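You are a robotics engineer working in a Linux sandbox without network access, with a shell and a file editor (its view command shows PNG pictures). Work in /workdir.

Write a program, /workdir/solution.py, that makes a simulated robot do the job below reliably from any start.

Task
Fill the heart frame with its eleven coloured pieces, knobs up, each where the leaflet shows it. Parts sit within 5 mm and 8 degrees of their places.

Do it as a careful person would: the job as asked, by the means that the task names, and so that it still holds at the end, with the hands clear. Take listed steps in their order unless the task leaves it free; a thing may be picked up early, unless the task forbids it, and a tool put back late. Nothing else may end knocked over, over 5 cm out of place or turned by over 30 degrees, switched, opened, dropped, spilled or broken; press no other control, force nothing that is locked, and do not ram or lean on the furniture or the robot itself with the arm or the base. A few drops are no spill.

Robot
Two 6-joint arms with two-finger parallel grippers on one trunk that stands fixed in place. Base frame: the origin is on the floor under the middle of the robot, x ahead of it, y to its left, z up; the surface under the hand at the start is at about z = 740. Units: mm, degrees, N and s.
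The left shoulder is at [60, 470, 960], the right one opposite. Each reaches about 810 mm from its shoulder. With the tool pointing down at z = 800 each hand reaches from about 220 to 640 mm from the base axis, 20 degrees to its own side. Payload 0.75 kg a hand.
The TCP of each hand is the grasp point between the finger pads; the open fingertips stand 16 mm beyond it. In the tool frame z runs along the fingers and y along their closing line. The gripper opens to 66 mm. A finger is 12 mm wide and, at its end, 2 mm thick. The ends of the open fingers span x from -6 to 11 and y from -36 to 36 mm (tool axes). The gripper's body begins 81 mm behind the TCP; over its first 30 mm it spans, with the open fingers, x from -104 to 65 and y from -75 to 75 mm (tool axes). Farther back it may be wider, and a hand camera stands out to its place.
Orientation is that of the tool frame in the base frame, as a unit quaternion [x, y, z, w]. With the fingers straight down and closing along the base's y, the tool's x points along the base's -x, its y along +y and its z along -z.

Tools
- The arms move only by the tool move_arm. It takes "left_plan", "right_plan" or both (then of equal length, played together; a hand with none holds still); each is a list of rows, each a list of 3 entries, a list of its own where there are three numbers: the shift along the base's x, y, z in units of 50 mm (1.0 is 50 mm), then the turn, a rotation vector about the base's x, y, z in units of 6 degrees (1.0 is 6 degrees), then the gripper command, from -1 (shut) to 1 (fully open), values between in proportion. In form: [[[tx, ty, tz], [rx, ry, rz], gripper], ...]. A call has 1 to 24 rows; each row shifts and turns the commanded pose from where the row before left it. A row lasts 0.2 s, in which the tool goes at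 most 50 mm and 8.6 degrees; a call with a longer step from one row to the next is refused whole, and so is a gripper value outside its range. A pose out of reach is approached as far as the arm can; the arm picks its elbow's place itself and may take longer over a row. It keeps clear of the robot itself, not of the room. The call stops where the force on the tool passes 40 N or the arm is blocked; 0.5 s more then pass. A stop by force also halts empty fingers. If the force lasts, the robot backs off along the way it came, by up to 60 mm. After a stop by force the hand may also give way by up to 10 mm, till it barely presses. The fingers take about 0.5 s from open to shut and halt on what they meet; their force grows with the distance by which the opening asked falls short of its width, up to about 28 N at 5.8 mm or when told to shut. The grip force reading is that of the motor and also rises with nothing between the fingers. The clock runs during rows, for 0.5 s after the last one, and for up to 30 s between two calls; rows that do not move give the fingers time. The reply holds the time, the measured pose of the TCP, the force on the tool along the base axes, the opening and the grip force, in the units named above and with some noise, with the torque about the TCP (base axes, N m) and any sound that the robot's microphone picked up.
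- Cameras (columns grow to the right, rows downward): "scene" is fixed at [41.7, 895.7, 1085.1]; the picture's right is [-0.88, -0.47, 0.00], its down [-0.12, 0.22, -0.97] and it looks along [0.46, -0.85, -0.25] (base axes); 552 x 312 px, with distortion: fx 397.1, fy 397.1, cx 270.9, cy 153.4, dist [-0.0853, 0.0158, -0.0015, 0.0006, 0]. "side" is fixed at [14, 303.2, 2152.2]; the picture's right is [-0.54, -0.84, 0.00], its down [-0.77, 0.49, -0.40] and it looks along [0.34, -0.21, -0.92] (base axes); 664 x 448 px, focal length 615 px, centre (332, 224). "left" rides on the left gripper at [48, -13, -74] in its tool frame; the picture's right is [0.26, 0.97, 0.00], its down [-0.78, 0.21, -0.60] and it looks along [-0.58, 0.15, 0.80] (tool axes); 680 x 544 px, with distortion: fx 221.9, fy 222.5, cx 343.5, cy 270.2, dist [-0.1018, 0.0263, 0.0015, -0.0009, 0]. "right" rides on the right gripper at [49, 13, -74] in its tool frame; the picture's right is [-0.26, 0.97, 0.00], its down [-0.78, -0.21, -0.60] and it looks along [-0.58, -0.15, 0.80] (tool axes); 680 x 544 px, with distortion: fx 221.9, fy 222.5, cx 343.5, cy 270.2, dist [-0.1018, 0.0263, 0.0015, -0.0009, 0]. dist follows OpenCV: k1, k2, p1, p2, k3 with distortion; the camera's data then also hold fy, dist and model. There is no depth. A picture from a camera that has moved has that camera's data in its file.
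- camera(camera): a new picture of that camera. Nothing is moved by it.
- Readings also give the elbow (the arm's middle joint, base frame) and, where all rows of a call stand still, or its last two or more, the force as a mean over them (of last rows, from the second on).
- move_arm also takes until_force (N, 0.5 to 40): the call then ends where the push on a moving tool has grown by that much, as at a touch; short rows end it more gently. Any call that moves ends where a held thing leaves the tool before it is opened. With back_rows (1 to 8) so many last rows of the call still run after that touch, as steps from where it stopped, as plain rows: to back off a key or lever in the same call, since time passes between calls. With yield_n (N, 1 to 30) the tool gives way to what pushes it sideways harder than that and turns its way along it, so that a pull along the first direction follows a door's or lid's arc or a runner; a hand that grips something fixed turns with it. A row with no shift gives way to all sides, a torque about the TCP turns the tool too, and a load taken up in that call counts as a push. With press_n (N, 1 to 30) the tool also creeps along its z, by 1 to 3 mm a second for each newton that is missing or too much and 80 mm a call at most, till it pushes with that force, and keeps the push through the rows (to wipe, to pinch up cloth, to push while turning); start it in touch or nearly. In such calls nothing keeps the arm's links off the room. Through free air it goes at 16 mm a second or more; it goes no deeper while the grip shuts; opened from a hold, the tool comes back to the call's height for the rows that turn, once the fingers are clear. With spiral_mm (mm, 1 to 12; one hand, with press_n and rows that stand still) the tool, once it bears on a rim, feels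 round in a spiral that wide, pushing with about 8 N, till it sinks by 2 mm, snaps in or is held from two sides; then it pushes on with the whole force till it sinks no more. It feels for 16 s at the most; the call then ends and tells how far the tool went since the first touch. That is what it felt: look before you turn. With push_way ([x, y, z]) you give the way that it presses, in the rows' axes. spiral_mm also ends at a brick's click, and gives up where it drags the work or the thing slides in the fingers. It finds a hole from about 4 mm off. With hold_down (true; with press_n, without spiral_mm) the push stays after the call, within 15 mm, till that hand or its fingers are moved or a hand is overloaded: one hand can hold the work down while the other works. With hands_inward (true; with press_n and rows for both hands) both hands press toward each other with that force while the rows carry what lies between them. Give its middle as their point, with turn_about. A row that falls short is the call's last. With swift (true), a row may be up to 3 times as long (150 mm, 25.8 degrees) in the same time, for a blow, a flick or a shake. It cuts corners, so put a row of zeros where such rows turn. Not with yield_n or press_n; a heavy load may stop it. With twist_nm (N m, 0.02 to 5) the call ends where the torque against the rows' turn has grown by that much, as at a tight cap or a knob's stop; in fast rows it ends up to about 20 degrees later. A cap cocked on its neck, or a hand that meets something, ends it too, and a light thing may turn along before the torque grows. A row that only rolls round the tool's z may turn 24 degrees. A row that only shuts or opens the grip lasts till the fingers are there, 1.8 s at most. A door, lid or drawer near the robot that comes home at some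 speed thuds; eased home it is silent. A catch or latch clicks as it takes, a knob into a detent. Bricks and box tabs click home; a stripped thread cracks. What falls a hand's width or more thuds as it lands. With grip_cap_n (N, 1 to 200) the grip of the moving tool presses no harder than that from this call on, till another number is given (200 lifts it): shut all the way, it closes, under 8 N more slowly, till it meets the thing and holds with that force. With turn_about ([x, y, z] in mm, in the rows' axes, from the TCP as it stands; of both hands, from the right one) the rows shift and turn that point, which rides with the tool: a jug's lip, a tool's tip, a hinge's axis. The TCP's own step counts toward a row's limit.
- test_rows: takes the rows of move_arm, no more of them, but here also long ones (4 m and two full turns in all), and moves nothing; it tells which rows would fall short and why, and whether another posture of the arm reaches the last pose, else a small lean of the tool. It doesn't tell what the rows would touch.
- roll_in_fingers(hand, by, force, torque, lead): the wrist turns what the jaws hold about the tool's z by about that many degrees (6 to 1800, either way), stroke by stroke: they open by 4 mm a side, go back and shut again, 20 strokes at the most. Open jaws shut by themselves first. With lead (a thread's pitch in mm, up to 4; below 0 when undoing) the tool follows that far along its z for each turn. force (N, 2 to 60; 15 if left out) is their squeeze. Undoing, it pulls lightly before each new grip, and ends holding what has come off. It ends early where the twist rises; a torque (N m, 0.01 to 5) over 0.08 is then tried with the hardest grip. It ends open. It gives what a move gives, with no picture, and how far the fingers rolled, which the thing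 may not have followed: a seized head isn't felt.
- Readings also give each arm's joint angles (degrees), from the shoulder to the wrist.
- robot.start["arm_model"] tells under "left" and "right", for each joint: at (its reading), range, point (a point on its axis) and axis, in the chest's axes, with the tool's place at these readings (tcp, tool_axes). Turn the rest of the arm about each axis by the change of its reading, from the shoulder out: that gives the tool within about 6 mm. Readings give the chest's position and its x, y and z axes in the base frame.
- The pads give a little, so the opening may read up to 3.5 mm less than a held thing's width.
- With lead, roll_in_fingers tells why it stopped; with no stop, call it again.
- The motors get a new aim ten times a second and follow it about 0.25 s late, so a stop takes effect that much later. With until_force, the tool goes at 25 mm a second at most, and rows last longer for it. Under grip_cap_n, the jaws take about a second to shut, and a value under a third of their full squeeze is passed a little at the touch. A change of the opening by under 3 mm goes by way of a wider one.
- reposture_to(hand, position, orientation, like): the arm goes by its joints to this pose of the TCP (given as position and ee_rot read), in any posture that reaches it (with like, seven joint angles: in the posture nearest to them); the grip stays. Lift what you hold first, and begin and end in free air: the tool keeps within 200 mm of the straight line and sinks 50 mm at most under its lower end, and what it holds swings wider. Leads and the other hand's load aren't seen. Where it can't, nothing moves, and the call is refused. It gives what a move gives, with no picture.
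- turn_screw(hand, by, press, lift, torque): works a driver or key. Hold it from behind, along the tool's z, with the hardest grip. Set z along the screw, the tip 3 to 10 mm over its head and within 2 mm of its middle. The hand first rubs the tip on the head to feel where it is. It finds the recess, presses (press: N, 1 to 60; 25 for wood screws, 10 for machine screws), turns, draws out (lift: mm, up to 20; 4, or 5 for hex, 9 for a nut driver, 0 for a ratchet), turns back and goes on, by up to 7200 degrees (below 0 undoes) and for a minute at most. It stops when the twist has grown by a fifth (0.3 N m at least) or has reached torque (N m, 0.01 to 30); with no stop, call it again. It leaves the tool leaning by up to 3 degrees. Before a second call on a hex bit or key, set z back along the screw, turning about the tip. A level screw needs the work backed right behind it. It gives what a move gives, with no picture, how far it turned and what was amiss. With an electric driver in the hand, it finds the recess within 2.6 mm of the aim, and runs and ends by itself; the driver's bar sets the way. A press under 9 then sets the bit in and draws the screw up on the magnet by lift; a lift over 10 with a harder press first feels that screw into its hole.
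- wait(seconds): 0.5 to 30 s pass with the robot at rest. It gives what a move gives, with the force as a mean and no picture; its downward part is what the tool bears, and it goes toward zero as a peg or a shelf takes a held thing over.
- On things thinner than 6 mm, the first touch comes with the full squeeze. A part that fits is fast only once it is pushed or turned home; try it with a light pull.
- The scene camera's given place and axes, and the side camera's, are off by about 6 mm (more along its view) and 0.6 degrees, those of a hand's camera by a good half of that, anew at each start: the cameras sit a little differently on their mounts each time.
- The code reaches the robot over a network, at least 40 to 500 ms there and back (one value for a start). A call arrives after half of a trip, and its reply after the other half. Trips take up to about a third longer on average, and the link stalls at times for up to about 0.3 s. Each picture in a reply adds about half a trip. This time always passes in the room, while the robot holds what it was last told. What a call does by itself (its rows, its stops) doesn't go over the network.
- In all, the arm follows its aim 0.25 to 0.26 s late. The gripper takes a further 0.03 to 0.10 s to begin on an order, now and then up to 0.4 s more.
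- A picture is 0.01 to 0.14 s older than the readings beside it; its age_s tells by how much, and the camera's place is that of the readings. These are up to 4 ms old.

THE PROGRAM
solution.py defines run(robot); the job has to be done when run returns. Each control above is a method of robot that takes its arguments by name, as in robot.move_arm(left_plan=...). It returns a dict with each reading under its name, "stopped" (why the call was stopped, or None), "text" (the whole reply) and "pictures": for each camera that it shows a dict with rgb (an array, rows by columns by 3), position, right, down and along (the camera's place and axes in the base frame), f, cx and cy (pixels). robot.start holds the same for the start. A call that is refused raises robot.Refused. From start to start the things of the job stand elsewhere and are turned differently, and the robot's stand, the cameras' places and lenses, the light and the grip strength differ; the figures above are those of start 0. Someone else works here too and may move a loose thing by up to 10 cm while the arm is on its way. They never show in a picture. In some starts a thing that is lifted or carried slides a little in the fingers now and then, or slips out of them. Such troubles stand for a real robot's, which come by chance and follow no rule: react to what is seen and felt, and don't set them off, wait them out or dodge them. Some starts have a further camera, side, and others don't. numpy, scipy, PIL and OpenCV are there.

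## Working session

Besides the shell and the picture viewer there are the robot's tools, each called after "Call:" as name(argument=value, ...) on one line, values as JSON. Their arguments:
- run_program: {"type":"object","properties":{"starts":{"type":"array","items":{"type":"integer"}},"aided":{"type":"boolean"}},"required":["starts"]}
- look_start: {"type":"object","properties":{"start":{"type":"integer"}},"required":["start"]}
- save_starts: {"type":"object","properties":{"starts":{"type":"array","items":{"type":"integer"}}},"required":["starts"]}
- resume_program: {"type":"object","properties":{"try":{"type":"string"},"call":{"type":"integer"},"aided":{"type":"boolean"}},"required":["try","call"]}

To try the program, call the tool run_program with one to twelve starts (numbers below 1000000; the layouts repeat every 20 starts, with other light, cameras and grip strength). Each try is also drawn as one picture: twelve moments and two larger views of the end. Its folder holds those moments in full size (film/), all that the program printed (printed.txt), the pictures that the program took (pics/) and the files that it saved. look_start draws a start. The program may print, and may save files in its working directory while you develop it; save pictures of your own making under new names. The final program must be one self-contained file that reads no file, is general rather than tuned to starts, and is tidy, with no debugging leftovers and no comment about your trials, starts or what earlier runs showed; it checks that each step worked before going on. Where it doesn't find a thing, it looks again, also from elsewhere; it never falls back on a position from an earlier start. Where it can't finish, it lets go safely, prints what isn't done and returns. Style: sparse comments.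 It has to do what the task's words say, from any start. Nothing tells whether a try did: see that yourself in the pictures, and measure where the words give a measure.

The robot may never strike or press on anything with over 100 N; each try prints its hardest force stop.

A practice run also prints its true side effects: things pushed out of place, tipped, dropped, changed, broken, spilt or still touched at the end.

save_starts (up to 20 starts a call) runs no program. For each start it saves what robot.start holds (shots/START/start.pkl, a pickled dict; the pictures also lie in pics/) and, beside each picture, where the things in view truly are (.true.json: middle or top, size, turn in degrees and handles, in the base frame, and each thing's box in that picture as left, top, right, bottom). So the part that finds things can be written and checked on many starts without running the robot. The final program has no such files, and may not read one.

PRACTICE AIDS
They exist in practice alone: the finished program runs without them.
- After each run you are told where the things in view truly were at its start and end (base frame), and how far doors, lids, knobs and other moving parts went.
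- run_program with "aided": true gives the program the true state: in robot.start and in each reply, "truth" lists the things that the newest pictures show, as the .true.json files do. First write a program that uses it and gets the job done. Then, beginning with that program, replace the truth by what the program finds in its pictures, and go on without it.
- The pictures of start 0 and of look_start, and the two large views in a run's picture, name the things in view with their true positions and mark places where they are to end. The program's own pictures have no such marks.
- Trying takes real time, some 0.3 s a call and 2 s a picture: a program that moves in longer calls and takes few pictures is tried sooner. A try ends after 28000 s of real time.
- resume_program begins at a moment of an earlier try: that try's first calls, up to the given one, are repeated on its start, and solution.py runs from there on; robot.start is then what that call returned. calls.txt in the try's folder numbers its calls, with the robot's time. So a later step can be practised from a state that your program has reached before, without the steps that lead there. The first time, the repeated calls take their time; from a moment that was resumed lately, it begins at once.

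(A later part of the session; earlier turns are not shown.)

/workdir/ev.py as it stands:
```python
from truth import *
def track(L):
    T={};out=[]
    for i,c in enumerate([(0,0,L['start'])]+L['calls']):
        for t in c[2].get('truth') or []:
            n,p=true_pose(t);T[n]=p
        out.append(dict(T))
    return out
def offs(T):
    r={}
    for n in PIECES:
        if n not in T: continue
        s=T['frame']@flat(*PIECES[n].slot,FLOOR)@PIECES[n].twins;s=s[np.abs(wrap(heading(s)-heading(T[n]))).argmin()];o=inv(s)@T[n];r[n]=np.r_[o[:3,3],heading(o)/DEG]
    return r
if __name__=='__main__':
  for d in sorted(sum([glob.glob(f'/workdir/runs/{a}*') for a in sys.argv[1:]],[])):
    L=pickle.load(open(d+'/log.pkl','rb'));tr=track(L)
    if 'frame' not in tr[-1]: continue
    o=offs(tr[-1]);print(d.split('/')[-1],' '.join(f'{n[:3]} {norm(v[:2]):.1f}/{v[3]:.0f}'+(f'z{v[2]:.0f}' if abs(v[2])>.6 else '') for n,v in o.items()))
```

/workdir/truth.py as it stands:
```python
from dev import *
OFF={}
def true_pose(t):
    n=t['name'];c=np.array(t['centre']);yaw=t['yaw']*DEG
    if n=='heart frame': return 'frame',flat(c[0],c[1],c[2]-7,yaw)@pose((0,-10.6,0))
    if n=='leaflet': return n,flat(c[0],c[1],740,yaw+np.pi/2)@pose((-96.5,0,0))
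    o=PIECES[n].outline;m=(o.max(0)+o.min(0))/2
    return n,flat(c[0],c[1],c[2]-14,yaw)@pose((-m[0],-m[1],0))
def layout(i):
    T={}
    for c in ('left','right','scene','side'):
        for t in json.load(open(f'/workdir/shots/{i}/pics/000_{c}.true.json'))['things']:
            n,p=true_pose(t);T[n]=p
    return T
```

```bash
cd /workdir && ls && cat build.sh && wc -l src/* && cat src/f_job.py
```

```text
an1.py
an2.py
ba.py
build.sh
cam.py
chk.py
col.py
debug.txt
dev.py
dg.sh
ed.py
ev.py
fing.py
fing2.py
fv.py
geo1.py
kin.py
leaf.py
mo.py
mo2.py
mo3.py
mo4.py
mot.py
pics
q1.py
q2.py
q3.py
raw.py
rl.py
runs
shots
solution.py
src
start0
t1.py
t10.py
t11.py
t12.py
t2.py
t3.py
t4.py
t5.py
t6.py
t7.py
t8.py
t9.py
tl.py
tmp
truth.py
#!/bin/bash
cd /workdir
if [ "$1" = final ]; then cat src/[a-y]_*.py > solution.py; else cat src/[a-z]_*.py > solution.py; fi
python3 -c "import ast;ast.parse(open('solution.py').read())"
  366 src/a_geometry.py
  295 src/b_vision.py
  339 src/c_world.py
  123 src/d_motion.py
  214 src/e_planner.py
  432 src/f_job.py
   84 src/z_debug.py
 1853 total


class Job:
    AREA = (500, 0), (320, 700)

    def __init__(self, robot):
        kinematics = {hand: Kinematics(robot.start, hand) for hand in HANDS}
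        self.arms = {hand: Arm(robot, hand, kinematics[hand]) for hand in HANDS}
        self.world = World(kinematics)
        self.planner = Planner(self.world)
        self.parked, self.placed, self.in_the_way = set(), set(), set()
        self.searches = Counter()

    def tool(self, hand):
        return self.world.tool(hand, self.arms[hand].reading)

    def move(self, hand, tools, free=True):
        arm = self.arms[hand]
        self.parked.discard(hand)
        arm.follow([arm.kinematics.joints(self.world.reading_for(hand, tool)) for tool in tools], free)

    def glide(self, hand, goal, step=8.0, free=True):
        start = self.tool(hand)
        change = twist(inv(start) @ goal)
        count = int(max(norm(change[:3]) / step, norm(change[3:]) / (4 * DEG))) + 1
        self.move(hand, moved(start, np.outer(np.arange(1, count + 1) / count, change)), free)

    def miss(self, hand, goal, point):
        """How far a point of the tool is from its goal, and the turn still needed, in base axes."""
        tool = self.tool(hand)
        return np.r_[(goal - tool)[:3] @ np.r_[point, 1], twist(goal @ inv(tool))[3:]]

    def align(self, hand, goal, point, across, upward):
        """Brings a point of the tool to its goal; the last of the way is made without the sticky shoulder."""
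        arm = self.arms[hand]
        allowed = np.array([across, across, upward, 1.4 * DEG, 1.4 * DEG, 0.8 * DEG])
        for _ in range(4):
            miss = self.miss(hand, goal, point)
            if (np.abs(miss) < allowed).all():
                break
            if norm(miss[:2]) > 3 or (np.abs(miss) > allowed)[2:5].any():
                self.glide(hand, goal)
                continue
            joints = arm.kinematics.joints(arm.reading)
            axes = np.kron(np.eye(2), self.tool(hand)[:3, :3])
            jacobian = arm.kinematics.jacobian(joints) * (1, 0, 1, 1, 1, 1)
            slope = axes @ adjoint(pose(-point)) @ jacobian / allowed[:, None]
            step = np.linalg.solve(slope.T @ slope + np.eye(6) / (2 * DEG) ** 2, slope.T @ (miss / allowed))
            arm.follow([joints + step])
        return (np.abs(self.miss(hand, goal, point)) < 1.5 * allowed).all()

    def rise(self, hand):
        tool = self.tool(hand)
        lack = TABLE + HOVER + 15 - place(tool, PAD[None])[0, 2]
        if lack > 8:
            self.glide(hand, raised(tool, lack + 5), 12)

    def travel(self, hand, goal, cargo=None):
        for other in set(HANDS) - {hand}:
            self.park(other)
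        self.fly(hand, goal, cargo)

    def fly(self, hand, goal, cargo=None):
        self.rise(hand)
        start = self.tool(hand)
        path = self.planner.route(hand, start, goal, cargo)
        if path is None and cargo is None:
            home = self.home(hand)
            legs = [self.planner.route(hand, start, home), self.planner.route(hand, home, goal)]
            path = None if any(leg is None for leg in legs) else np.concatenate(legs)
        if path is None:
            raise Setback("there is no clear way")
        self.move(hand, path)

    def home(self, hand):
        return pose(self.arms[hand].kinematics.shoulder + (270, 0, 10)) @ leaned(0)

    def park(self, hand):
        if hand not in self.parked:
            self.fly(hand, self.home(hand))
            self.parked.add(hand)

    def look_at(self, point, distance, yaw):
        """A picture from above; a hand that holds a piece takes it itself."""
        cargo = next(iter(self.world.holder), None)
        hand, tool = self.planner.viewpoint(point, distance, yaw, [*self.world.holder.values()] or HANDS)
        if not cargo:
            self.arms[hand].grip = 1
        self.travel(hand, tool, cargo)
        return self.arms[hand].look()

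    def sweep(self, yaw=0.0):
        """Pictures of the whole work area."""
        views = []
        for hand, side in zip(HANDS, (1, -1)):
            self.arms[hand].grip = 1
            for x, y, lean in ((380, 390, 0), (440, 390, 30), (430, 130, 30), (370, 130, 0)):
                tool = flat(x, side * y, TABLE + 220, -side * yaw) @ leaned(lean * DEG)
                if self.attempt("looking around", self.travel, hand, tool):
                    views.append(self.arms[hand].look())
        if not views:
            raise Setback("the cameras can't be brought over the table")
        return views

    def find_all(self, views):
        world = self.world
        coloured = [name for name in PIECES if not PIECES[name].grey]
        for names in (coloured, ["frame"], ["leaflet"], PIECES):
            for name in names:
                if name == "leaflet" and name not in world.poses:
                    world.find_leaflet(views, *self.AREA)
                elif name not in world.poses:
                    world.find(name, views, *self.AREA)
        return len(world.known()) == len(SHAPES)

    def survey(self):
        for yaw in (0, 50, -35):
            if self.find_all(self.sweep(yaw * DEG)):
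                break
        if "frame" not in self.world.poses:
            raise Setback("the frame wasn't found")
        self.planner.mark_tabletop()
        for name in PIECES:
            self.world.last_seen.setdefault(name, self.world.poses["frame"])

    def search(self, name):
        """Looks for a lost thing around its last place, then everywhere; a new search looks from new sides."""
        world, near, views = self.world, self.world.last_seen[name][:2, 3], []
        turn = (0, 35, -35, 18, -18)[self.searches[name] % 5]
        self.searches[name] += 1
        for distance, yaw in ((240, 0), (240, 80), (300, -80)):
            views.append(self.look_at(near, distance, (yaw + turn) * DEG))
            world.see(views[-1])
            if len(views) > 1 and world.find(name, views, near, (240, 240)):
                return
        for yaw in (turn, 50) if not world.holder else ():
            if world.find(name, self.sweep(yaw * DEG), *self.AREA):
                return
        raise Setback(f"the {name} wasn't found")

    def follow_frame(self):
        """Finds a frame that has been moved; the pieces in it are expected to have gone along."""
        world = self.world
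        before = world.last_seen["frame"]
        self.search("frame")
        for name in world.known(self.placed):
            world.put(name, world.poses["frame"] @ inv(before) @ world.poses[name], spread(3, 0.5, 0.3, 2))

    def slot(self, name):
        """The piece's place in the frame, turned as near as its symmetry allows to how it lies."""
        slots = self.world.poses["frame"] @ flat(*PIECES[name].slot, FLOOR) @ PIECES[name].twins
        return slots[np.abs(wrap(heading(slots) - heading(self.world.where(name)))).argmin()]

    def seated(self, name):
        if len(self.world.known([name, "frame"])) < 2 or name in self.in_the_way:
            return False
        off = inv(self.slot(name)) @ self.world.where(name)
        return norm(off[:2, 3]) < 3.8 and abs(off[2, 3]) < 2.5 and tilt(off) < 4 * DEG and abs(heading(off)) < 5 * DEG

    def check_grip(self, hand):
        if not self.arms[hand].holds():
            raise Setback("it slipped out")

    def sight_piece(self, name, hand, doubt):
        world, view = self.world, self.arms[hand].look()
        expected = world.where(name)
        world.loosen(name, doubt)
        world.confirm(view, name)
        if (name not in world.poses or norm((world.where(name) - expected)[:3, 3]) > 20
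                or cosine_between(world.where(name), expected) < np.cos(25 * DEG)):
            raise Setback("it isn't where it was")

    def pick(self, name, hand, grasp, opening):
        world, arm = self.world, self.arms[hand]
        arm.grip = 1
        self.travel(hand, raised(world.where(name) @ grasp, HOVER + 5))
        self.sight_piece(name, hand, spread(1.5, 0, 0, 2))
        arm.grip = opening / 33 - 1
        self.glide(hand, world.where(name) @ pose((0, 0, 23)) @ grasp, 12)
        self.sight_piece(name, hand, spread(0.7, 0, 0, 1))
        self.align(hand, world.where(name) @ pose((0, 0, 21)) @ grasp, PAD, 1.5, 4)
        self.glide(hand, world.where(name) @ pose((0, 0, 1)) @ grasp)
        self.align(hand, world.where(name) @ grasp, PAD, 1, 1.5)
        arm.set_opening(0)
        if not arm.holds(2 * KNOB_RADIUS + 4):
            world.forget(name)
            raise Setback("the fingers missed the knob")
        world.attach(name, hand, arm.reading)
        self.in_the_way.discard(name)
        self.glide(hand, raised(self.tool(hand), 14), 5)
        self.rise(hand)
        self.sight_held(name, hand)

    def turn_up(self, name):
        """Takes a toppled piece by its plate and lays it down so that it sinks flat, knob up."""
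        world = self.world
        hand, grasp, release = self.planner.righting(name)
        arm, back = self.arms[hand], pose((0, 0, -28))
        arm.grip = 1
        self.travel(hand, raised(world.where(name) @ grasp @ back, 30))
        self.sight_piece(name, hand, spread(1.5, 1.5, 2, 2))
        arm.grip = OPENING / 33 - 1
        self.glide(hand, world.where(name) @ grasp @ back)
        self.sight_piece(name, hand, spread(0.7, 0.7, 1, 1))
        self.align(hand, world.where(name) @ grasp @ back, PAD, 2, 3)
        self.glide(hand, world.where(name) @ grasp)
        self.align(hand, world.where(name) @ grasp, PAD, 1.5, 2)
        arm.set_opening(0)
        world.forget(name)
        if not arm.holds():
            raise Setback("the fingers missed the plate")
        self.glide(hand, raised(self.tool(hand), HOVER))
        self.travel(hand, raised(release, HOVER), name)
        self.check_grip(hand)
        self.glide(hand, raised(release, 8))
        self.glide(hand, release, 4, free=False)
        world.last_seen[name] = release @ inv(grasp)
        arm.set_opening(OPENING)
        self.glide(hand, release @ back, 4)

    def sight_held(self, name, hand, strict=True):
        """Measures how the piece sits in the fingers, and whatever else is in view."""
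        world = self.world
        self.check_grip(hand)
        world.loosen_held(name, spread(0.2, 0.2, 0.3, 0.3))
        view = self.arms[hand].look()
        if world.shifted(view, name, world.slackness(name)):
            world.loosen(name, world.slackness(name))
        fits = world.see(view, focus=name)
        if strict and not fits[name].good and not PIECES[name].grey:
            raise Setback("it can't be made out in the fingers")
        return fits

    def carrying(self, name, at):
        """The tool pose that brings the held piece to a pose."""
        return at @ inv(self.world.poses[name])

    def offset(self, name, hand, at):
        return (inv(at) @ self.tool(hand) @ self.world.poses[name])[:3, 3]

    def lower(self, name, hand, at):
        """Lowers the held piece till it stands at a pose; false if it bears on something higher."""
        for depth in (1, 2.5, 4):
            self.glide(hand, self.carrying(name, raised(at, -depth)), 4, free=False)
            self.check_grip(hand)
            if self.offset(name, hand, at)[2] < 1:
                return True
        return self.offset(name, hand, at)[2] < 2.5

    def let_go(self, name, hand, opening, height=None):
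        world, arm = self.world, self.arms[hand]
        world.detach(name, arm.reading)
        world.loosen(name, spread(1.2, 2, 3, 1.5))
        if height is not None:
            world.rest(name, height)
        arm.set_opening(opening)
        self.glide(hand, raised(self.tool(hand), 24), 5)

    def set_down(self, name, hand, spot):
        self.travel(hand, self.carrying(name, raised(spot, HOVER)), name)
        self.sight_held(name, hand, strict=False)
        self.glide(hand, self.carrying(name, raised(spot, 8)))
        self.let_go(name, hand, OPENING, TABLE if self.lower(name, hand, spot) else None)

    def frame_stayed(self, fits):
        """Judges by the frame and the pieces in it; a frame that has gone is looked for."""
        shown = [fits[name] for name in self.world.known(["frame", *self.placed]) if fits[name].extent > 45]
        if sum((fit.quality - 0.55) * fit.extent for fit in shown) >= 0:
            return True
        self.world.forget("frame")
        self.follow_frame()
        return False

    def sight_frame(self, name, hand):
        if not self.frame_stayed(self.sight_held(name, hand)):
            raise Setback("the frame wasn't where it was")

    def line_up(self, name, hand, attempt):
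        """Brings the held piece just over its gap and gives the pose to go down to; later attempts feel around."""
        world = self.world
        reach = 0 if attempt < 2 else 0.5 * attempt ** 0.7
        aside = pose((reach * np.cos(2.4 * attempt), reach * np.sin(2.4 * attempt), 0))

        def over(height):
            return raised(self.planner.drop_pose(name, self.slot(name), world.known(self.placed)) @ aside, height)

        self.glide(hand, self.carrying(name, over(PLATE + 5.5)))
        for _ in range(4):
            self.sight_frame(name, hand)
            before = self.tool(hand)
            there = self.align(hand, self.carrying(name, over(PLATE + 4)), world.poses[name][:3, 3], 0.6, 2.3)
            if there and norm((self.tool(hand) - before)[:2, 3]) < 2.5:
                break
        return over(4)

    def snug(self, name, hand):
        """Slides a piece that has entered its gap against its neighbours, and sets it on the floor."""
        slot = self.slot(name)
        push = self.world.poses["frame"][:3, :2] @ PIECES[name].snug
        height = min(2.5, self.offset(name, hand, slot)[2] - 0.5)
        self.glide(hand, self.carrying(name, raised(pose(3 * push) @ slot, height)), 2, free=False)
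        return self.lower(name, hand, pose(push) @ slot @ pose(self.offset(name, hand, slot) * (1, 1, 0)))

    def insert(self, name, hand, target):
        world = self.world
        self.travel(hand, self.carrying(name, raised(target, HOVER - FLOOR)), name)
        self.sight_frame(name, hand)
        for attempt in range(6):
            down = self.lower(name, hand, self.line_up(name, hand, attempt)) and self.snug(name, hand)
            world.loosen("frame", spread(0.3, 0, 0, 0.1))
            for other in world.known(self.placed):
                world.loosen(other, spread(0.6, 0, 0, 0.7))
            if down:
                self.let_go(name, hand, RELEASE, TABLE + FLOOR)
                self.arms[hand].grip = 1
                self.rise(hand)
                self.sight_piece(name, hand, spread(0.5, 0, 0, 0.5))
                return
            self.glide(hand, raised(self.tool(hand), 16), 5)
            world.loosen(name, 0.1 * world.slackness(name))
        self.set_down(name, hand, self.planner.parking(name, hand))
        self.inspect()
        self.blame_neighbour(name)
        raise Setback("it doesn't go in")

    def blame_neighbour(self, name):
        """The piece that reaches farthest into the gap is to be set anew."""
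        neighbours = self.world.known(self.placed)
        gap, worst = min(zip(self.planner.gaps(name, self.slot(name), neighbours), neighbours), default=(1, None))
        if gap < 0:
            self.placed.remove(worst)
            self.in_the_way.add(worst)

    def unload(self, name, hand, here):
        """Puts a held piece on a free spot or, as a last resort, straight down."""
        world, arm = self.world, self.arms[hand]
        arm.play([arm.aim] * 2)
        world.advance(hand, arm.reading)
        if not arm.holds():
            world.forget(name)
        elif here:
            at = world.where(name)
            self.lower(name, hand, raised(at, TABLE - at[2, 3]))
            self.let_go(name, hand, RELEASE)
        else:
            self.set_down(name, hand, self.planner.parking(name, hand))

    def recover(self):
        """Leaves the hands empty and up after a setback."""
        for attempt in range(5):
            try:
                for name, hand in list(self.world.holder.items()):
                    self.unload(name, hand, attempt > 2)
                for hand, arm in self.arms.items():
                    if arm.grip < -0.9:
                        arm.set_opening(min(arm.width + 12, OPENING))
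                    self.rise(hand)
                return
            except Setback as setback:
                print(f"recovering: {setback}")

    def advance(self, name):
        """One step for a piece: back on its face, to a spot from where it can reach its place, or into that place."""
        world = self.world
        if "frame" not in world.poses:
            self.follow_frame()
        if name not in world.poses:
            self.search(name)
        if tilt(world.where(name)) > STEEP:
            self.turn_up(name)
            return
        if not self.seated(name):
            opening = RELEASE + 4 if world.crowded(name, world.where(name)) else OPENING
            hand, grasp, target, final = self.planner.transfer(name, self.slot(name), opening)
            try:
                self.pick(name, hand, grasp, opening)
                (self.insert if final else self.set_down)(name, hand, target)
            except Setback:
                self.planner.distrust(name, hand, grasp)
                raise
        if self.seated(name):
            self.placed.add(name)

    def inspect(self):
        """Looks at the frame from two sides, and closely at each piece that isn't plainly in its place."""
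        world, plain = self.world, set()
        if "frame" not in world.poses:
            self.follow_frame()
        for yaw in (-50, 50):
            view = self.look_at(place(world.poses["frame"], np.array([(0, 12, 0)]))[0, :2], 230, yaw * DEG)
            fits = world.see(view)
            if self.frame_stayed(fits):
                plain |= {name for name in world.known(self.placed - plain)
                          if fits[name].good and not world.shifted(view, name, spread(3, 4, 5, 4))}
        for name in world.known(sorted(self.placed - plain)):
            world.confirm(self.look_at(world.where(name)[:2, 3], 170, 0), name)
        self.placed = {name for name in PIECES if self.seated(name)}

    def attempt(self, subject, step, *arguments):
        try:
            step(*arguments)
            return True
        except Setback as setback:
            print(f"{subject}: {setback}")
            self.recover()
            return False

    def work(self):
        self.survey()
        for _ in range(3):
            tries = Counter()
            while due := [name for name in PIECES if name not in self.placed and tries[name] < 8]:
                tries[due[0]] += 1
                self.attempt(due[0], self.advance, due[0])
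            if self.attempt("final check", self.inspect) and len(self.placed) == len(PIECES):
                return

    def finish(self):
        self.recover()
        for hand in HANDS:
            self.attempt("parking", self.park, hand)
        missing = [name for name in PIECES if name not in self.placed]
        print("Not in place: " + ", ".join(missing) if missing else "All eleven pieces are in place.")


def run(robot):
    job = Job(robot)
    try:
        job.work()
    except Exception as trouble:
        print(f"Stopped early: {trouble!r}")
    job.finish()
```

```bash
cd /workdir && ls -d */ && ls runs 2>/dev/null | tail -30; cat chk.py; cat ed.py
```

```text
pics/
runs/
shots/
src/
start0/
tmp/
015_start115
015_start116
015_start117
015_start118
015_start119
016_start113
017_start120
017_start121
017_start122
018_start122
019_start122
020_start123
020_start124
020_start125
020_start126
021_start340
021_start341
021_start342
021_start343
021_start344
021_start345
021_start346
021_start347
021_start348
021_start349
022_start346
023_start130
023_start131
023_start132
023_start133
"""usage: chk.py < lines 'start: x y yaw | 11 x (x y z yaw)' in the reply's order"""
from truth import *
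from ev import offs
ORDER=['red square','yellow triangle','blue rhomboid','white triangle','green triangle','purple triangle','orange quadrant','teal wedge','pink wedge','black quadrant','brown quadrant']
for line in sys.stdin:
    if not line.strip(): continue
    s,rest=line.split(':');parts=[list(map(float,p.split())) for p in rest.split(';')]
    T=dict(true_pose(dict(name=n,centre=p[:3],yaw=p[3],tilt=0)) for n,p in zip(['heart frame']+ORDER,parts))
    o=offs(T);w=max(o,key=lambda n:norm(o[n][:3]))
    print(s,len(o),'worst %.1f mm (%s), %.0f deg, z %.1f'%(norm(o[w][:3]),w,max(abs(v[3]) for v in o.values()),max(abs(v[2]) for v in o.values())))
def sub(f,a,b):
    s=open(f).read(); assert s.count(a)==1,(f,a,s.count(a)); open(f,'w').write(s.replace(a,b))
def between(f,a,b,new):
    s=open(f).read(); i=s.index(a); j=s.index(b,i) if b else len(s); open(f,'w').write(s[:i]+new+s[j:])
G,V,W,M,P,J,Z=['/workdir/src/'+n for n in 'a_geometry.py b_vision.py c_world.py d_motion.py e_planner.py f_job.py z_debug.py'.split()]
```

```bash
cd /workdir && cat src/z_debug.py; ls runs/023_start130; grep -n "lower" runs/023_start130/debug.txt | head -60
```

```text
import pickle, time, traceback, copy
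np.set_printoptions(precision=1, suppress=True, linewidth=200)
LOG = dict(calls=[], sees=[], marks=[])
class Proxy:
    def __init__(s, r): s.r = r; s.start = r.start; s.Refused = r.Refused; s.n = 0; s.t = 0
    def __getattr__(s, k):
        def f(**kw):
            o = getattr(s.r, k)(**kw); s.n += 1; s.t = o.get('t', s.t)
            e = {a: b for a, b in o.items() if a not in ('pictures', 'text')}
            e['pictures'] = {c: {a: b for a, b in p.items() if a != 'rgb'} for c, p in o.get('pictures', {}).items()}
            LOG['calls'].append((k, kw, e)); s.last = e
            if o.get('stopped'): print('   !!', s.n, o['stopped'])
            return o
        return f
DBG = open('debug.txt', 'w'); _print = print
def print(*a): _print(*a); say('PRINT', *a)
def say(*a): _print(f'[{PX.n} {PX.t:.0f}s]', *a, file=DBG, flush=True)
def snap(w): return dict(poses=copy.deepcopy(w.poses), values=copy.deepcopy(w.values), holder=dict(w.holder), posture=dict(w.posture), covariance=w.covariance.copy())
def fmt(T): return np.r_[T[:3, 3], heading(T) / DEG, tilt(T) / DEG]
def hook(cls, name):
    def deco(g):
        f = getattr(cls, name); setattr(cls, name, lambda *a, **k: g(f, *a, **k))
    return deco
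@hook(Arm, 'look')
def _(f, s):
    v = f(s); v.n = PX.n; v.width = s.width; return v
@hook(World, 'see')
def _(f, s, view, names=SHAPES, focus=None):
    if names is SHAPES: LOG['sees'].append((view.n, view.hand, view.reading, view.width, snap(s)))
    r = f(s, view, names, focus)
    if names is SHAPES:
        say('  see', view.hand[0], ' '.join(f'{n[:3]}{"" if x.good else "!"}{x.quality*100:.0f}' + (f'(s{x.surprise:.0f})' if getattr(x, 'surprise', 0) > 3.5 else '') for n, x in r.items() if x.extent > 45),
            *[f'| {n[:3]} off {fmt(inv(JOB.slot(n)) @ s.where(n))} held {twist(s.poses[n])[:3]}' for n in s.holder if 'frame' in s.poses])
    return r
@hook(World, 'shifted')
def _(f, s, view, name, c):
    r = f(s, view, name, c)
    if r: say('  LOOSENED', name)
    return r
@hook(World, 'find')
def _(f, s, name, views, *a):
    r = f(s, name, views, *a); say('find' if r or len(a) < 3 else 'norival', name, [getattr(v, 'n', 0) for v in views][-1], fmt(s.poses[name]) if r else 'NOT FOUND'); return r
@hook(World, 'find_leaflet')
def _(f, s, *a):
    r = f(s, *a); say('find leaflet', fmt(s.poses['leaflet']) if r else 'NOT FOUND'); return r
@hook(Planner, 'transfer')
def _(f, s, name, *a):
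    r = f(s, name, *a); say('PLAN', name, r[0], 'lean', round(np.arcsin(-r[1][2, 0]) / DEG), 'final' if r[3] else f'stage {fmt(r[2])}', 'from', fmt(s.world.where(name))); return r
@hook(Planner, 'righting')
def _(f, s, name):
    r = f(s, name); at = s.world.where(name); say('RIGHTING', name, r[0], 'from', fmt(at), 'tool', fmt(at @ r[1]), 'to', fmt(r[2])); return r
@hook(Job, 'align')
def _(f, s, hand, goal, point, *a):
    n = PX.n; u = np.repeat([1, DEG], 3); m = s.miss(hand, goal, point) / u; r = f(s, hand, goal, point, *a); say('  align', PX.n - n, m, '->', s.miss(hand, goal, point) / u); return r
@hook(Job, 'lower')
def _(f, s, name, hand, at):
    n = PX.n; r = f(s, name, hand, at); say('  lower', PX.n - n, 'OK' if r else 'BLOCKED', fmt(inv(at) @ s.tool(hand) @ s.world.poses[name]), PX.last[hand + '_contact_force']); return r
@hook(Job, 'advance')
def _(f, s, name):
    f(s, name); say('DONE' if name in s.placed else 'STAGED', name, fmt(inv(s.slot(name)) @ s.world.where(name)) if name in s.world.poses and 'frame' in s.world.poses else '')
@hook(Job, 'inspect')
def _(f, s):
    f(s)
    say('INSPECT', *[n[:3] + ('' if n in s.placed else '!') + (' %.1f' % norm((inv(s.slot(n)) @ s.world.where(n))[:3, 3]) if n in s.world.poses and 'frame' in s.world.poses else '') for n in PIECES])
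@hook(Job, 'work')
def _(f, s):
    try: f(s)
    except Exception: print('CRASH', traceback.format_exc()); raise
@hook(Job, '__init__')
def _(f, s, robot):
    global JOB
    JOB = s; f(s, robot)
_run = run
def run(robot):
    global PX
    PX = Proxy(robot); t = time.process_time()
    LOG['start'] = robot.start
    try: _run(PX)
    except Exception: print('CRASH', traceback.format_exc())
    finally:
        say('cpu', round(time.process_time() - t), 'bands', [a.lag[12:] / DEG * 10 for a in JOB.arms.values()])
        LOG['end'] = snap(JOB.world); pickle.dump(LOG, open('log.pkl', 'wb'))
calls.txt
debug.txt
film
film.png
log.pkl
pics
printed.txt
solution.py
23:[38 74s]   lower 1 OK [ 0.3 -0.2 -0.5 -0.1  0.2] [0.7, -0.4, -0.1]
24:[40 76s]   lower 1 OK [-0.8 -0.6  0.4 -0.1  0.2] [4.8, 5.0, -0.7]
34:[63 110s]   lower 1 OK [ 0.2 -1.9  0.5  0.3  0.2] [-1.8, 5.0, 2.0]
45:[89 149s]   lower 1 OK [ 1.1 -0.6 -2.5 -0.1  0.4] [-0.4, -0.4, 1.1]
46:[91 152s]   lower 1 OK [-1.3  1.7  0.7 -0.1  0.5] [3.9, 4.1, -1.0]
59:[116 182s]   lower 1 OK [-0.1 -0.7 -1.5  0.1  0. ] [0.0, 0.0, 0.8]
60:[120 187s]   lower 3 OK [-1.1  2.4  1.3 -0.2  0.5] [-1.7, -1.6, 4.6]
75:[149 222s]   lower 1 OK [ 2.3 -1.7 -3.9 -0.2  0.6] [-2.4, -3.6, 3.0]
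76:[151 224s]   lower 1 OK [-0.2  1.1  0.2 -0.1  0. ] [2.6, 3.0, -1.3]
86:[173 258s]   lower 1 OK [-2.6  1.5 -0.1  0.   0.1] [0.2, -0.6, 9.8]
99:[202 296s]   lower 1 OK [-1.5  1.3 -2.   0.1  0.2] [-4.3, -3.5, -0.3]
100:[204 298s]   lower 1 OK [-0.8 -0.8  0.1 -0.1  0.4] [1.2, 1.6, 7.1]
112:[229 330s]   lower 1 OK [-0.8  1.2 -0.7  0.   0.3] [0.8, 1.0, -0.2]
113:[231 333s]   lower 1 OK [-0.3  2.   0.8  0.   0.4] [1.7, 1.2, 2.9]
133:[277 395s]   lower 1 OK [-1.5 -0.8  0.   0.2  0.4] [-3.7, -3.1, 6.2]
143:[303 429s]   lower 3 OK [-0.3  1.3  2.2 -0.3  0.5] [-7.0, -5.5, 4.0]
144:[305 431s]   lower 1 OK [-0.7  1.4 -0.1 -0.6  0.4] [4.2, 2.9, 5.4]
154:[329 467s]   lower 1 OK [-0.2 -1.   0.8 -0.1  0.3] [0.4, 0.9, 2.0]
169:[363 515s]   lower 1 OK [-0.6 -0.4 -1.7 -0.1  0.3] [-2.2, -1.4, -0.1]
170:[366 518s]   lower 2 OK [-0.6  0.5  0.4  0.4  0.1] [-3.9, -1.2, 3.5]
180:[391 552s]   lower 1 OK [-0.6  0.1 -0.1 -0.2  0.2] [-2.4, 3.2, 1.1]
195:[428 598s]   lower 3 OK [-0.7  0.6  1.8  0.2  0.3] [-15.0, -11.7, 10.4]
196:[432 603s]   lower 3 OK [-0.1 -0.4  1.5  0.3  0.1] [-14.1, -12.1, 11.8]
206:[452 634s]   lower 1 OK [-1.5  1.7  0.   0.1  0.2] [0.1, 1.3, 3.1]
217:[476 667s]   lower 1 OK [ 0.4 -1.6 -2.7 -0.1  0.4] [-3.1, -2.2, 1.8]
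218:[478 669s]   lower 1 OK [-0.9  0.2  0.   0.2  0.3] [2.2, 2.0, 10.9]
242:[529 726s]   lower 1 OK [-0.9 -0.6 -0.6  0.   0.1] [-7.2, -4.1, -0.7]
243:[531 728s]   lower 1 OK [ 0.5  0.1  0.6 -0.3  0. ] [1.2, 0.4, 7.8]
258:[559 766s]   lower 1 OK [ 1.1 -0.3 -0.9 -0.   0.2] [-1.9, -1.7, 0.8]
259:[561 769s]   lower 1 OK [-0.3  1.1  0.8  0.   0.4] [1.6, 1.4, 4.8]
```

```bash
cd /workdir && cat src/d_motion.py; cat src/e_planner.py
```

```text
class Setback(Exception):
    """A step didn't work; the piece is to be looked at and tried again."""


class Arm:
    """Moves an arm to given readings, aiming past them by what its joints are found to lag."""
    BAND = np.array([0.15, 0.95, 0.3, 0.25, 0.25, 0.35]) * DEG
    OFFSET = np.array([1.5, 1.5, 0.4, 3])

    def __init__(self, robot, hand, kinematics):
        self.robot, self.hand, self.kinematics = robot, hand, kinematics
        self.note(robot.start)
        self.grip = 1
        camera = self.camera_pose(robot.start["pictures"][hand])
        self.mount = pose(MOUNTS[hand][0], twist(inv(self.reading) @ camera)[3:])
        self.offset_weights, self.offset_sums = np.diag((0.4 / self.OFFSET) ** 2), np.zeros(4)
        self.reading_at(camera)
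        self.forget_lag()

    @staticmethod
    def camera_pose(picture):
        axes = np.array([picture["right"], picture["down"], picture["along"]]).T
        return pose(picture["position"], Rotation.from_matrix(axes).as_rotvec())

    def note(self, reply):
        turn = Rotation.from_quat(reply[self.hand + "_ee_rot"]).as_rotvec()
        self.reading = pose(reply[self.hand + "_position"], turn)
        self.width = reply[self.hand + "_width"]

    def forget_lag(self):
        """The lag is the unknown offset of the commanded pose, each joint's bias, and its friction band."""
        self.aim, self.lag = self.reading, np.r_[np.zeros(12), self.BAND]
        joints = np.r_[np.full(6, 0.2 * DEG), 0.25 * self.BAND]
        self.lag_covariance = block_diag(spread(3, 8, 0.6, 0.4), np.diag(joints ** 2))

    def reading_at(self, camera):
        """The tool's reading by the camera's given place, whose offset in base axes and along its view is learnt."""
        rows = np.c_[np.eye(3), camera[:3, 2]]
        self.offset_weights += rows.T @ rows
        self.offset_sums += rows.T @ (camera - self.reading @ self.mount)[:3, 3]
        return pose(-rows @ np.linalg.solve(self.offset_weights, self.offset_sums)) @ camera @ inv(self.mount)

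    def look(self):
        picture = self.robot.camera(camera=self.hand)["pictures"][self.hand]
        self.reading = self.reading_at(self.camera_pose(picture))
        return View(self.hand, picture, self.reading, self.width)

    def lag_rows(self, joints, ways):
        offset = block_diag(self.kinematics.tool(joints)[:3, :3].T, np.eye(3))
        return np.c_[np.linalg.solve(self.kinematics.jacobian(joints), offset), np.eye(6), np.diag(ways)]

    def learn(self, before, ways):
        joints = self.kinematics.joints(self.reading)
        distance = min(norm(joints - before), 1)
        self.lag_covariance[6:12, 6:12] += np.diag((0.004 + 0.15 * distance) * self.BAND ** 2)
        sliding = (joints - before) * ways > 0.05 * DEG
        rows = self.lag_rows(joints, ways)
        miss = wrap(self.kinematics.joints(self.aim) - joints) - rows @ self.lag
        noise = self.BAND * np.where(sliding, 0.2, np.where(ways == 0, 2, 0.35))
        gain = self.lag_covariance @ rows.T @ inv(rows @ self.lag_covariance @ rows.T + np.diag(noise ** 2))
        self.lag += gain @ miss
        self.lag_covariance -= gain @ rows @ self.lag_covariance

    def send(self, rows):
        plan = self.hand + "_plan"
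        try:
            reply = self.robot.move_arm(**{plan: rows})
            trouble = reply["stopped"]
            if not trouble and "out of reach" in reply["text"]:
                trouble = "out of reach"
                reply = self.robot.move_arm(**{plan: [[[0, 0, 0.3], [0, 0, 0], float(self.grip)]]})
            self.note(reply)
        except self.robot.Refused as refusal:
            trouble = f"refused: {refusal}"
        if trouble:
            self.forget_lag()
            raise Setback(f"the {self.hand} arm was stopped ({trouble})")

    def play(self, aims):
        rows = []
        for aim in aims:
            shift = (aim[:3, 3] - self.aim[:3, 3]) / 50
            turn = twist(aim @ inv(self.aim))[3:] / (6 * DEG)
            count = int(max(norm(shift) / 0.95, norm(turn) / 1.4)) + 1
            rows += [[(shift / count).tolist(), (turn / count).tolist(), float(self.grip)]] * count
            self.aim = aim
        for first in range(0, len(rows), 24):
            self.send(rows[first:first + 24])
        miss = twist(inv(self.reading) @ self.aim)
        if norm(miss[:3]) > 45 or norm(miss[3:]) > 6 * DEG:
            self.forget_lag()
            raise Setback(f"the {self.hand} arm didn't get there")

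    def follow(self, path, free=True):
        """Goes through joint postures; free tells that nothing is touched on the way."""
        before = previous = self.kinematics.joints(self.reading)
        ways, aims = np.zeros(6), []
        for joints in path:
            stirring = np.abs(joints - previous) > 0.02 * DEG
            turned = np.where(stirring, np.sign(joints - previous), ways)
            if not aims:
                aims.append(self.kinematics.tool(previous + self.lag_rows(previous, 0.8 * turned) @ self.lag))
            before = np.where(turned != ways, previous, before)
            ways, previous = turned, np.where(stirring, joints, previous)
            aims.append(self.kinematics.tool(joints + self.lag_rows(joints, ways) @ self.lag))
        self.play(aims)
        if free:
            self.learn(before, ways)

    def relax(self):
        joints = self.kinematics.joints(self.reading)
        return self.kinematics.tool(joints + self.lag_rows(joints, np.zeros(6)) @ self.lag)

    def set_opening(self, opening):
        """Takes the strain off the joints first, so that the arm doesn't spring when the fingers let go."""
        self.play([self.relax()])
        self.grip = opening / 33 - 1
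        self.play([self.aim] * 2)

    def holds(self, widest=30):
        return self.grip < -0.9 and 6 < self.width < widest


def leaned(lean):
    return about("y", np.pi - np.asarray(lean))


def raised(tool, by):
    return pose((0, 0, by)) @ tool


class Planner:
    """Chooses hands, grasps, spots and routes that are in reach and clear of everything."""
    BETWEEN_HANDS = 330, 0, TABLE
    YAWS, LEANS = np.arange(0, 360, 10) * DEG, np.arange(-30, 36, 5) * DEG
    LIMITS = np.array([(-150, -60, 22, -125, 14, -166), (150, 78.5, 150, 125, 120, 166)]) * DEG
    EASY = np.array([(-110, -40, 45, -70, 32, -125), (110, 68, 135, 70, 110, 125)]) * DEG
    BODY = np.array([(x, y, z) for xs, z in (((-104, -50, 10, 65), -81), ((-135, -30, 70), -130), ((-100, 60), -210))
                     for x in xs for y in (-75, -25, 25, 75)]
                    + [(66, -30, -58), (66, 30, -58), (-26, -60, -52), (-26, 60, -52)], float)
    TIPS = np.array([(x, side * y, z) for x, y, z in ((0, 35, 16), (-12, 48, -18), (20, 60, -40)) for side in (1, -1)])

    def __init__(self, world):
        self.world, self.tabletop, self.misgivings = world, None, Counter()
        self.random = np.random.default_rng(0)
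        sines, cosines = np.sin(self.LEANS), np.cos(self.LEANS)
        heights = PLATE + 3 + 7 * cosines + np.maximum(7 * sines, -4.2 * sines)
        self.grasps = (about("z", self.YAWS)[:, None] @ flat(0, 0, heights) @ leaned(self.LEANS) @ pose(-PAD))
        self.awkward = np.square(self.LEANS / DEG / np.where(self.LEANS > 0, 16, 20))

    def mark_tabletop(self):
        """Only the ground between the things is known to be table."""
        world = self.world
        points = [place(world.where(name), lifted(SHAPES[name].outline, 0))[:, :2]
                  for name in world.known(["frame", *PIECES])]
        self.tabletop = hull(np.vstack(points))

    def strain(self, hand, tools, opening=0.0, handled=None, slack=0.0):
        """How uneasy tool poses are; infinite where they are out of reach or touch something."""
        world, arm = self.world, self.world.kinematics[hand]
        joints = arm.joints(tools)
        below, above = ((joints - easy) / (limit - easy) for easy, limit in zip(self.EASY, self.LIMITS))
        tight = [np.maximum(below, above).clip(0)]
        body = place(tools, self.BODY)
        tight.append((58 - body[..., 2].min(-1, keepdims=True) + TABLE) / 20)
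        tight.append((170 - norm(body[..., :2] - arm.shoulder[:2], axis=-1).min(-1, keepdims=True)) / 70)
        beyond = np.concatenate([body, place(tools, self.TIPS)], -2)[..., ::2] - (PLATFORM_FRONT, PLATFORM_TOP)
        tight.append((45 - beyond.max(-1).min(-1, keepdims=True)) / 25)
        if "leaflet" in world.poses:
            planes = Leaflet.solid @ inv(world.poses["leaflet"])
            tight.append((50 - outside(planes, body).min(-1, keepdims=True)) / 35)
        knobs = [place(world.where(name), np.array([(0, 0, KNOB_TOP - 1)]))[0]
                 for name in world.known(PIECES) if name != handled and name not in world.holder]
        if knobs:
            knobs = place(inv(tools), np.array(knobs))
            knobs[..., 1] = np.abs(knobs[..., 1]) - opening / 2
            gap = np.minimum(*(outside(part, knobs) for part in Fingers.parts[:2])) - KNOB_RADIUS
            tight.append((8 - gap.min(-1, keepdims=True)) / 7)
        tight = np.concatenate(tight, -1).clip(0)
        return np.where(tight.max(-1) > 1 + slack, np.inf, (4 * tight ** 2 + 4 * tight ** 4).sum(-1))

    def grasp_costs(self, hand, name, at, opening):
        tools = at[..., None, None, :, :] @ self.grasps
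        return self.strain(hand, tools, opening, name) + 0.3 * self.strain(hand, raised(tools, HOVER), slack=0.1)

    def route(self, hand, start, goal, cargo=None):
        """Tool poses from start to goal, turning the way that the roll joint allows; None if there are none."""
        world, arm = self.world, self.world.kinematics[hand]
        ends = np.array([start, goal])
        joints = arm.joints(ends)
        rough = joints[:, 0] - joints[:, 5]
        yaws = rough + wrap(heading(ends) - rough)
        rests = about("z", -yaws) @ ends
        swing = twist(inv(rests[0]) @ rests[1])[3:]
        turning = np.hypot(yaws[1] - yaws[0], norm(swing))
        count = int(max(norm(goal[:3, 3] - start[:3, 3]) / 28, turning / (7 * DEG))) + 2
        even = np.linspace(0, 1, count + 1)[1:]
        share = 0.6 * even + 0.4 * even ** 2 * (3 - 2 * even)
        leans = rests[0] @ pose(turn=np.outer(share, swing))
        best = np.inf, None
        for pivot, pace, bulge in product((0, arm.hand), (1, 0.5, 2), (0, -60, -130, 60)):
            tools = about("z", yaws[0] + share ** pace * (yaws[1] - yaws[0])) @ leans
            anchors = ends[:, :3, 3] - pivot * ends[:, :3, 2] * (1, 1, 0)
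            line = anchors[0] + np.outer(share, anchors[1] - anchors[0])
            detour = np.outer(4 * share * (1 - share), (bulge, 0, 0))
            tools[:, :3, 3] = line + detour + pivot * tools[:, :3, 2] * (1, 1, 0)
            cost = self.strain(hand, tools, slack=0.25).mean() + abs(bulge) / 60 + 0.3 * (pace != 1) + pivot / 500
            if np.abs(np.diff(arm.joints(tools), axis=0)).max() > 45 * DEG:
                continue
            if cargo:
                cost += max(0, outside(self.tabletop, tools[:, :2, 3]).max()) / 10
                if "leaflet" in world.poses:
                    planes = Leaflet.solid @ inv(world.poses["leaflet"])
                    cost += 2 * max(0, PIECES[cargo].radius + 20 - outside(planes, tools[:, :3, 3] - (0, 0, 30)).min())
            if cost < best[0]:
                best = cost, tools
            if best[0] < 1:
                break
        return best[1]

    def free_spots(self, name):
        world, radius = self.world, PIECES[name].radius
        spots = np.array(list(product(np.arange(200, 700, 25), np.arange(-500, 501, 25), [TABLE])))
        frame, margin = (world.poses["frame"], 12) if "frame" in world.poses else (world.last_seen["frame"], 100)
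        gaps = [-outside(self.tabletop, spots[:, :2]) + radius / 2,
                heart_distance(place(inv(frame), spots), OUTER) - margin]
        if "leaflet" in world.poses:
            gaps.append(outside(Leaflet.solid @ inv(world.poses["leaflet"]), spots + (0, 0, 60)) - 50)
        gaps += [cdist(spots, place(world.where(other), PIECES[other].marks[:, :3])).min(1) - 14
                 for other in world.known(PIECES) if other != name]
        return spots[np.min(gaps, 0) > radius]

    def transfer(self, name, goal, opening, may_stage=True):
        """The hand, the grasp and where the piece goes next: its goal, or a spot where it can be taken anew."""
        at, goals = self.world.where(name), goal @ PIECES[name].twins
        taking = {hand: self.grasp_costs(hand, name, at, opening) + self.awkward + self.misgivings[name, hand]
                  for hand in HANDS}
        leaving = {hand: 2 * self.grasp_costs(hand, name, goals, RELEASE) for hand in HANDS}
        options = []
        for hand in HANDS:
            turns = np.abs(wrap(heading(goals) - heading(at)))[:, None, None]
            costs = taking[hand] + leaving[hand] + 0.3 * turns
            for twin, yaw, lean in zip(*np.unravel_index(np.argsort(costs, None)[:12], costs.shape)):
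                options.append((costs[twin, yaw, lean], hand, self.grasps[yaw, lean], goals[twin], True))
        least = min(option[0] for option in options)
        spots = self.free_spots(name) if may_stage and least > 7 else np.zeros((0, 3))
        handy = np.minimum(norm(spots - goal[:3, 3], axis=1), norm(spots - self.BETWEEN_HANDS, axis=1))
        for spot in spots[np.argsort(handy)[:80]]:
            there = {hand: self.grasp_costs(hand, name, pose(spot), OPENING) for hand in HANDS}
            for turn, yaw in enumerate(self.YAWS):
                shifted = {hand: np.roll(there[hand], -turn, 0) for hand in HANDS}
                onward = min((shifted[hand] + leaving[hand] + self.awkward).min() for hand in HANDS)
                for hand in HANDS:
                    costs = taking[hand] + shifted[hand] + 0.3 * abs(wrap(yaw - heading(at)))
                    grasp = self.grasps[summit(-costs)]
                    options.append((6 + onward + costs.min(), hand, grasp, flat(*spot, yaw), False))
        for cost, hand, grasp, target, final in sorted(options, key=lambda option: option[0])[:25]:
            if np.isfinite(cost) and self.route(hand, raised(at @ grasp, HOVER), raised(target @ grasp, HOVER),
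                                                name) is not None:
                return hand, grasp, target, final
        raise Setback("it is out of reach")

    def distrust(self, name, hand, grasp):
        """Makes grasps like one that went wrong less likely to be chosen again."""
        self.misgivings[name, hand] += 3 * ramp(cosine_between(self.grasps, grasp), np.cos(40 * DEG), 1)

    def parking(self, name, hand):
        """A free spot nearby for the piece in a hand."""
        at, held = self.world.where(name), self.world.poses[name]
        spots = self.free_spots(name)
        targets = pose(spots)[:, None] @ about("z", heading(at) + self.YAWS)
        costs = (self.strain(hand, targets @ inv(held), OPENING, name, slack=0.2) + np.abs(wrap(self.YAWS))
                 + norm(spots - at[:3, 3], axis=1)[:, None] / 60)
        if not np.isfinite(costs).any():
            raise Setback("there is no spot to put it down")
        return targets[summit(-costs)]

    def righting(self, name):
        """For a toppled piece: a hand, a grasp across its plate, and the tool pose to let it sink knob up from."""
        piece, at = PIECES[name], self.world.where(name)
        rim = piece.marks[(piece.marks[:, 9] == TOP) & (norm(piece.marks[:, :2], axis=1) > 17), :2]
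        pads = lifted(rim * np.maximum(0.62, 15 / norm(rim, axis=1))[:, None], PLATE / 2)
        uphill = about("z", np.arctan2(at[2, 1], at[2, 0]))
        origin = pose(pads[place(at, pads)[:, 2].argmax()]) @ uphill
        laid = piece.grounded(about("y", -STEEP) @ inv(uphill))
        spots = self.free_spots(name)
        spots = spots[np.argsort(norm(spots - at[:3, 3], axis=1))[:25]]
        targets = (pose(spots)[:, None] @ about("z", self.YAWS) @ laid).reshape(-1, 4, 4)
        slants, options = np.array([0, -10, 10, -20, 20, -30, 30, -40, 40]) * DEG, []
        for hand, side, lean in product(HANDS, (-90, 90), range(-30, 31, 15)) if len(spots) else ():
            grasps = (origin @ about("y", slants - np.pi / 2) @ about("z", side * DEG) @ about("y", lean * DEG)
                      @ pose(-PAD))
            taking = self.strain(hand, at @ grasps, OPENING, name) + np.square(slants / DEG / 15) + (lean / 20) ** 2
            grasp, releases = grasps[taking.argmin()], targets @ grasps[0]
            leaving = (self.strain(hand, releases, OPENING, name) + norm((targets - at)[:, :2, 3], axis=1) / 60
                       + np.abs(wrap(heading(releases) - heading(at @ grasp))))
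            variety = self.random.uniform(0, 1.5)
            options.append((taking.min() + leaving.min() + variety, hand, grasp, releases[leaving.argmin()]))
        for cost, hand, grasp, release in sorted(options, key=lambda option: option[0]):
            if np.isfinite(cost) and self.route(hand, raised(at @ grasp, HOVER), raised(release, HOVER),
                                                name) is not None:
                return hand, grasp, release
        raise Setback("it has toppled and can't be taken")

    def viewpoint(self, point, distance, yaw, hands=HANDS):
        """A hand and a tool pose whose camera looks down on a point, turned about as asked."""
        tools = (flat(*point, TABLE) @ about("z", self.YAWS)[:, None] @ leaned(self.LEANS)
                 @ pose((-40, 0, 74 - distance)))
        costs = np.array([self.strain(hand, tools) + 0.5 * self.awkward
                          + 4 * np.square(wrap(self.YAWS - yaw))[:, None] for hand in hands])
        best = summit(-costs)
        if not np.isfinite(costs[best]):
            raise Setback("no camera can look there")
        return hands[best[0]], tools[best[1:]]

    def gaps(self, name, poses, neighbours):
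        """The room between a piece at some poses and each of its neighbours."""
        piece, gaps = PIECES[name], []
        for other in neighbours:
            relative, shape = inv(self.world.where(other)) @ poses, PIECES[other]
            pairs = ((place(relative, lifted(piece.outline, 0)), shape.sides),
                     (place(inv(relative), lifted(shape.outline, 0)), piece.sides))
            gaps.append(np.max([(corners[..., :2] @ sides[:, :2].T + sides[:, 2]).min(-2).max(-1)
                                for corners, sides in pairs], 0))
        return gaps

    def drop_pose(self, name, slot, neighbours):
        """The pose near a slot that leaves the most room to the rim and to the pieces that are in."""
        shifts = np.arange(-3, 3.1, 0.25)
        steps = np.array(list(product(shifts, shifts, np.array([-1, -0.5, 0, 0.5, 1]) * DEG)))
        trials = slot @ flat(steps[:, 0], steps[:, 1], 0, steps[:, 2])
        corners = place(inv(self.world.poses["frame"]) @ trials, lifted(PIECES[name].outline, 0))
        gaps = np.minimum([INSET - heart_distance(corners, POCKET).max(1), *self.gaps(name, trials, neighbours)], 2.5)
        merit = gaps.min(0) + 0.2 * gaps.sum(0) - 0.03 * np.square(steps * (1, 1, 2 / DEG)).sum(1)
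        return trials[merit.argmax()]
```

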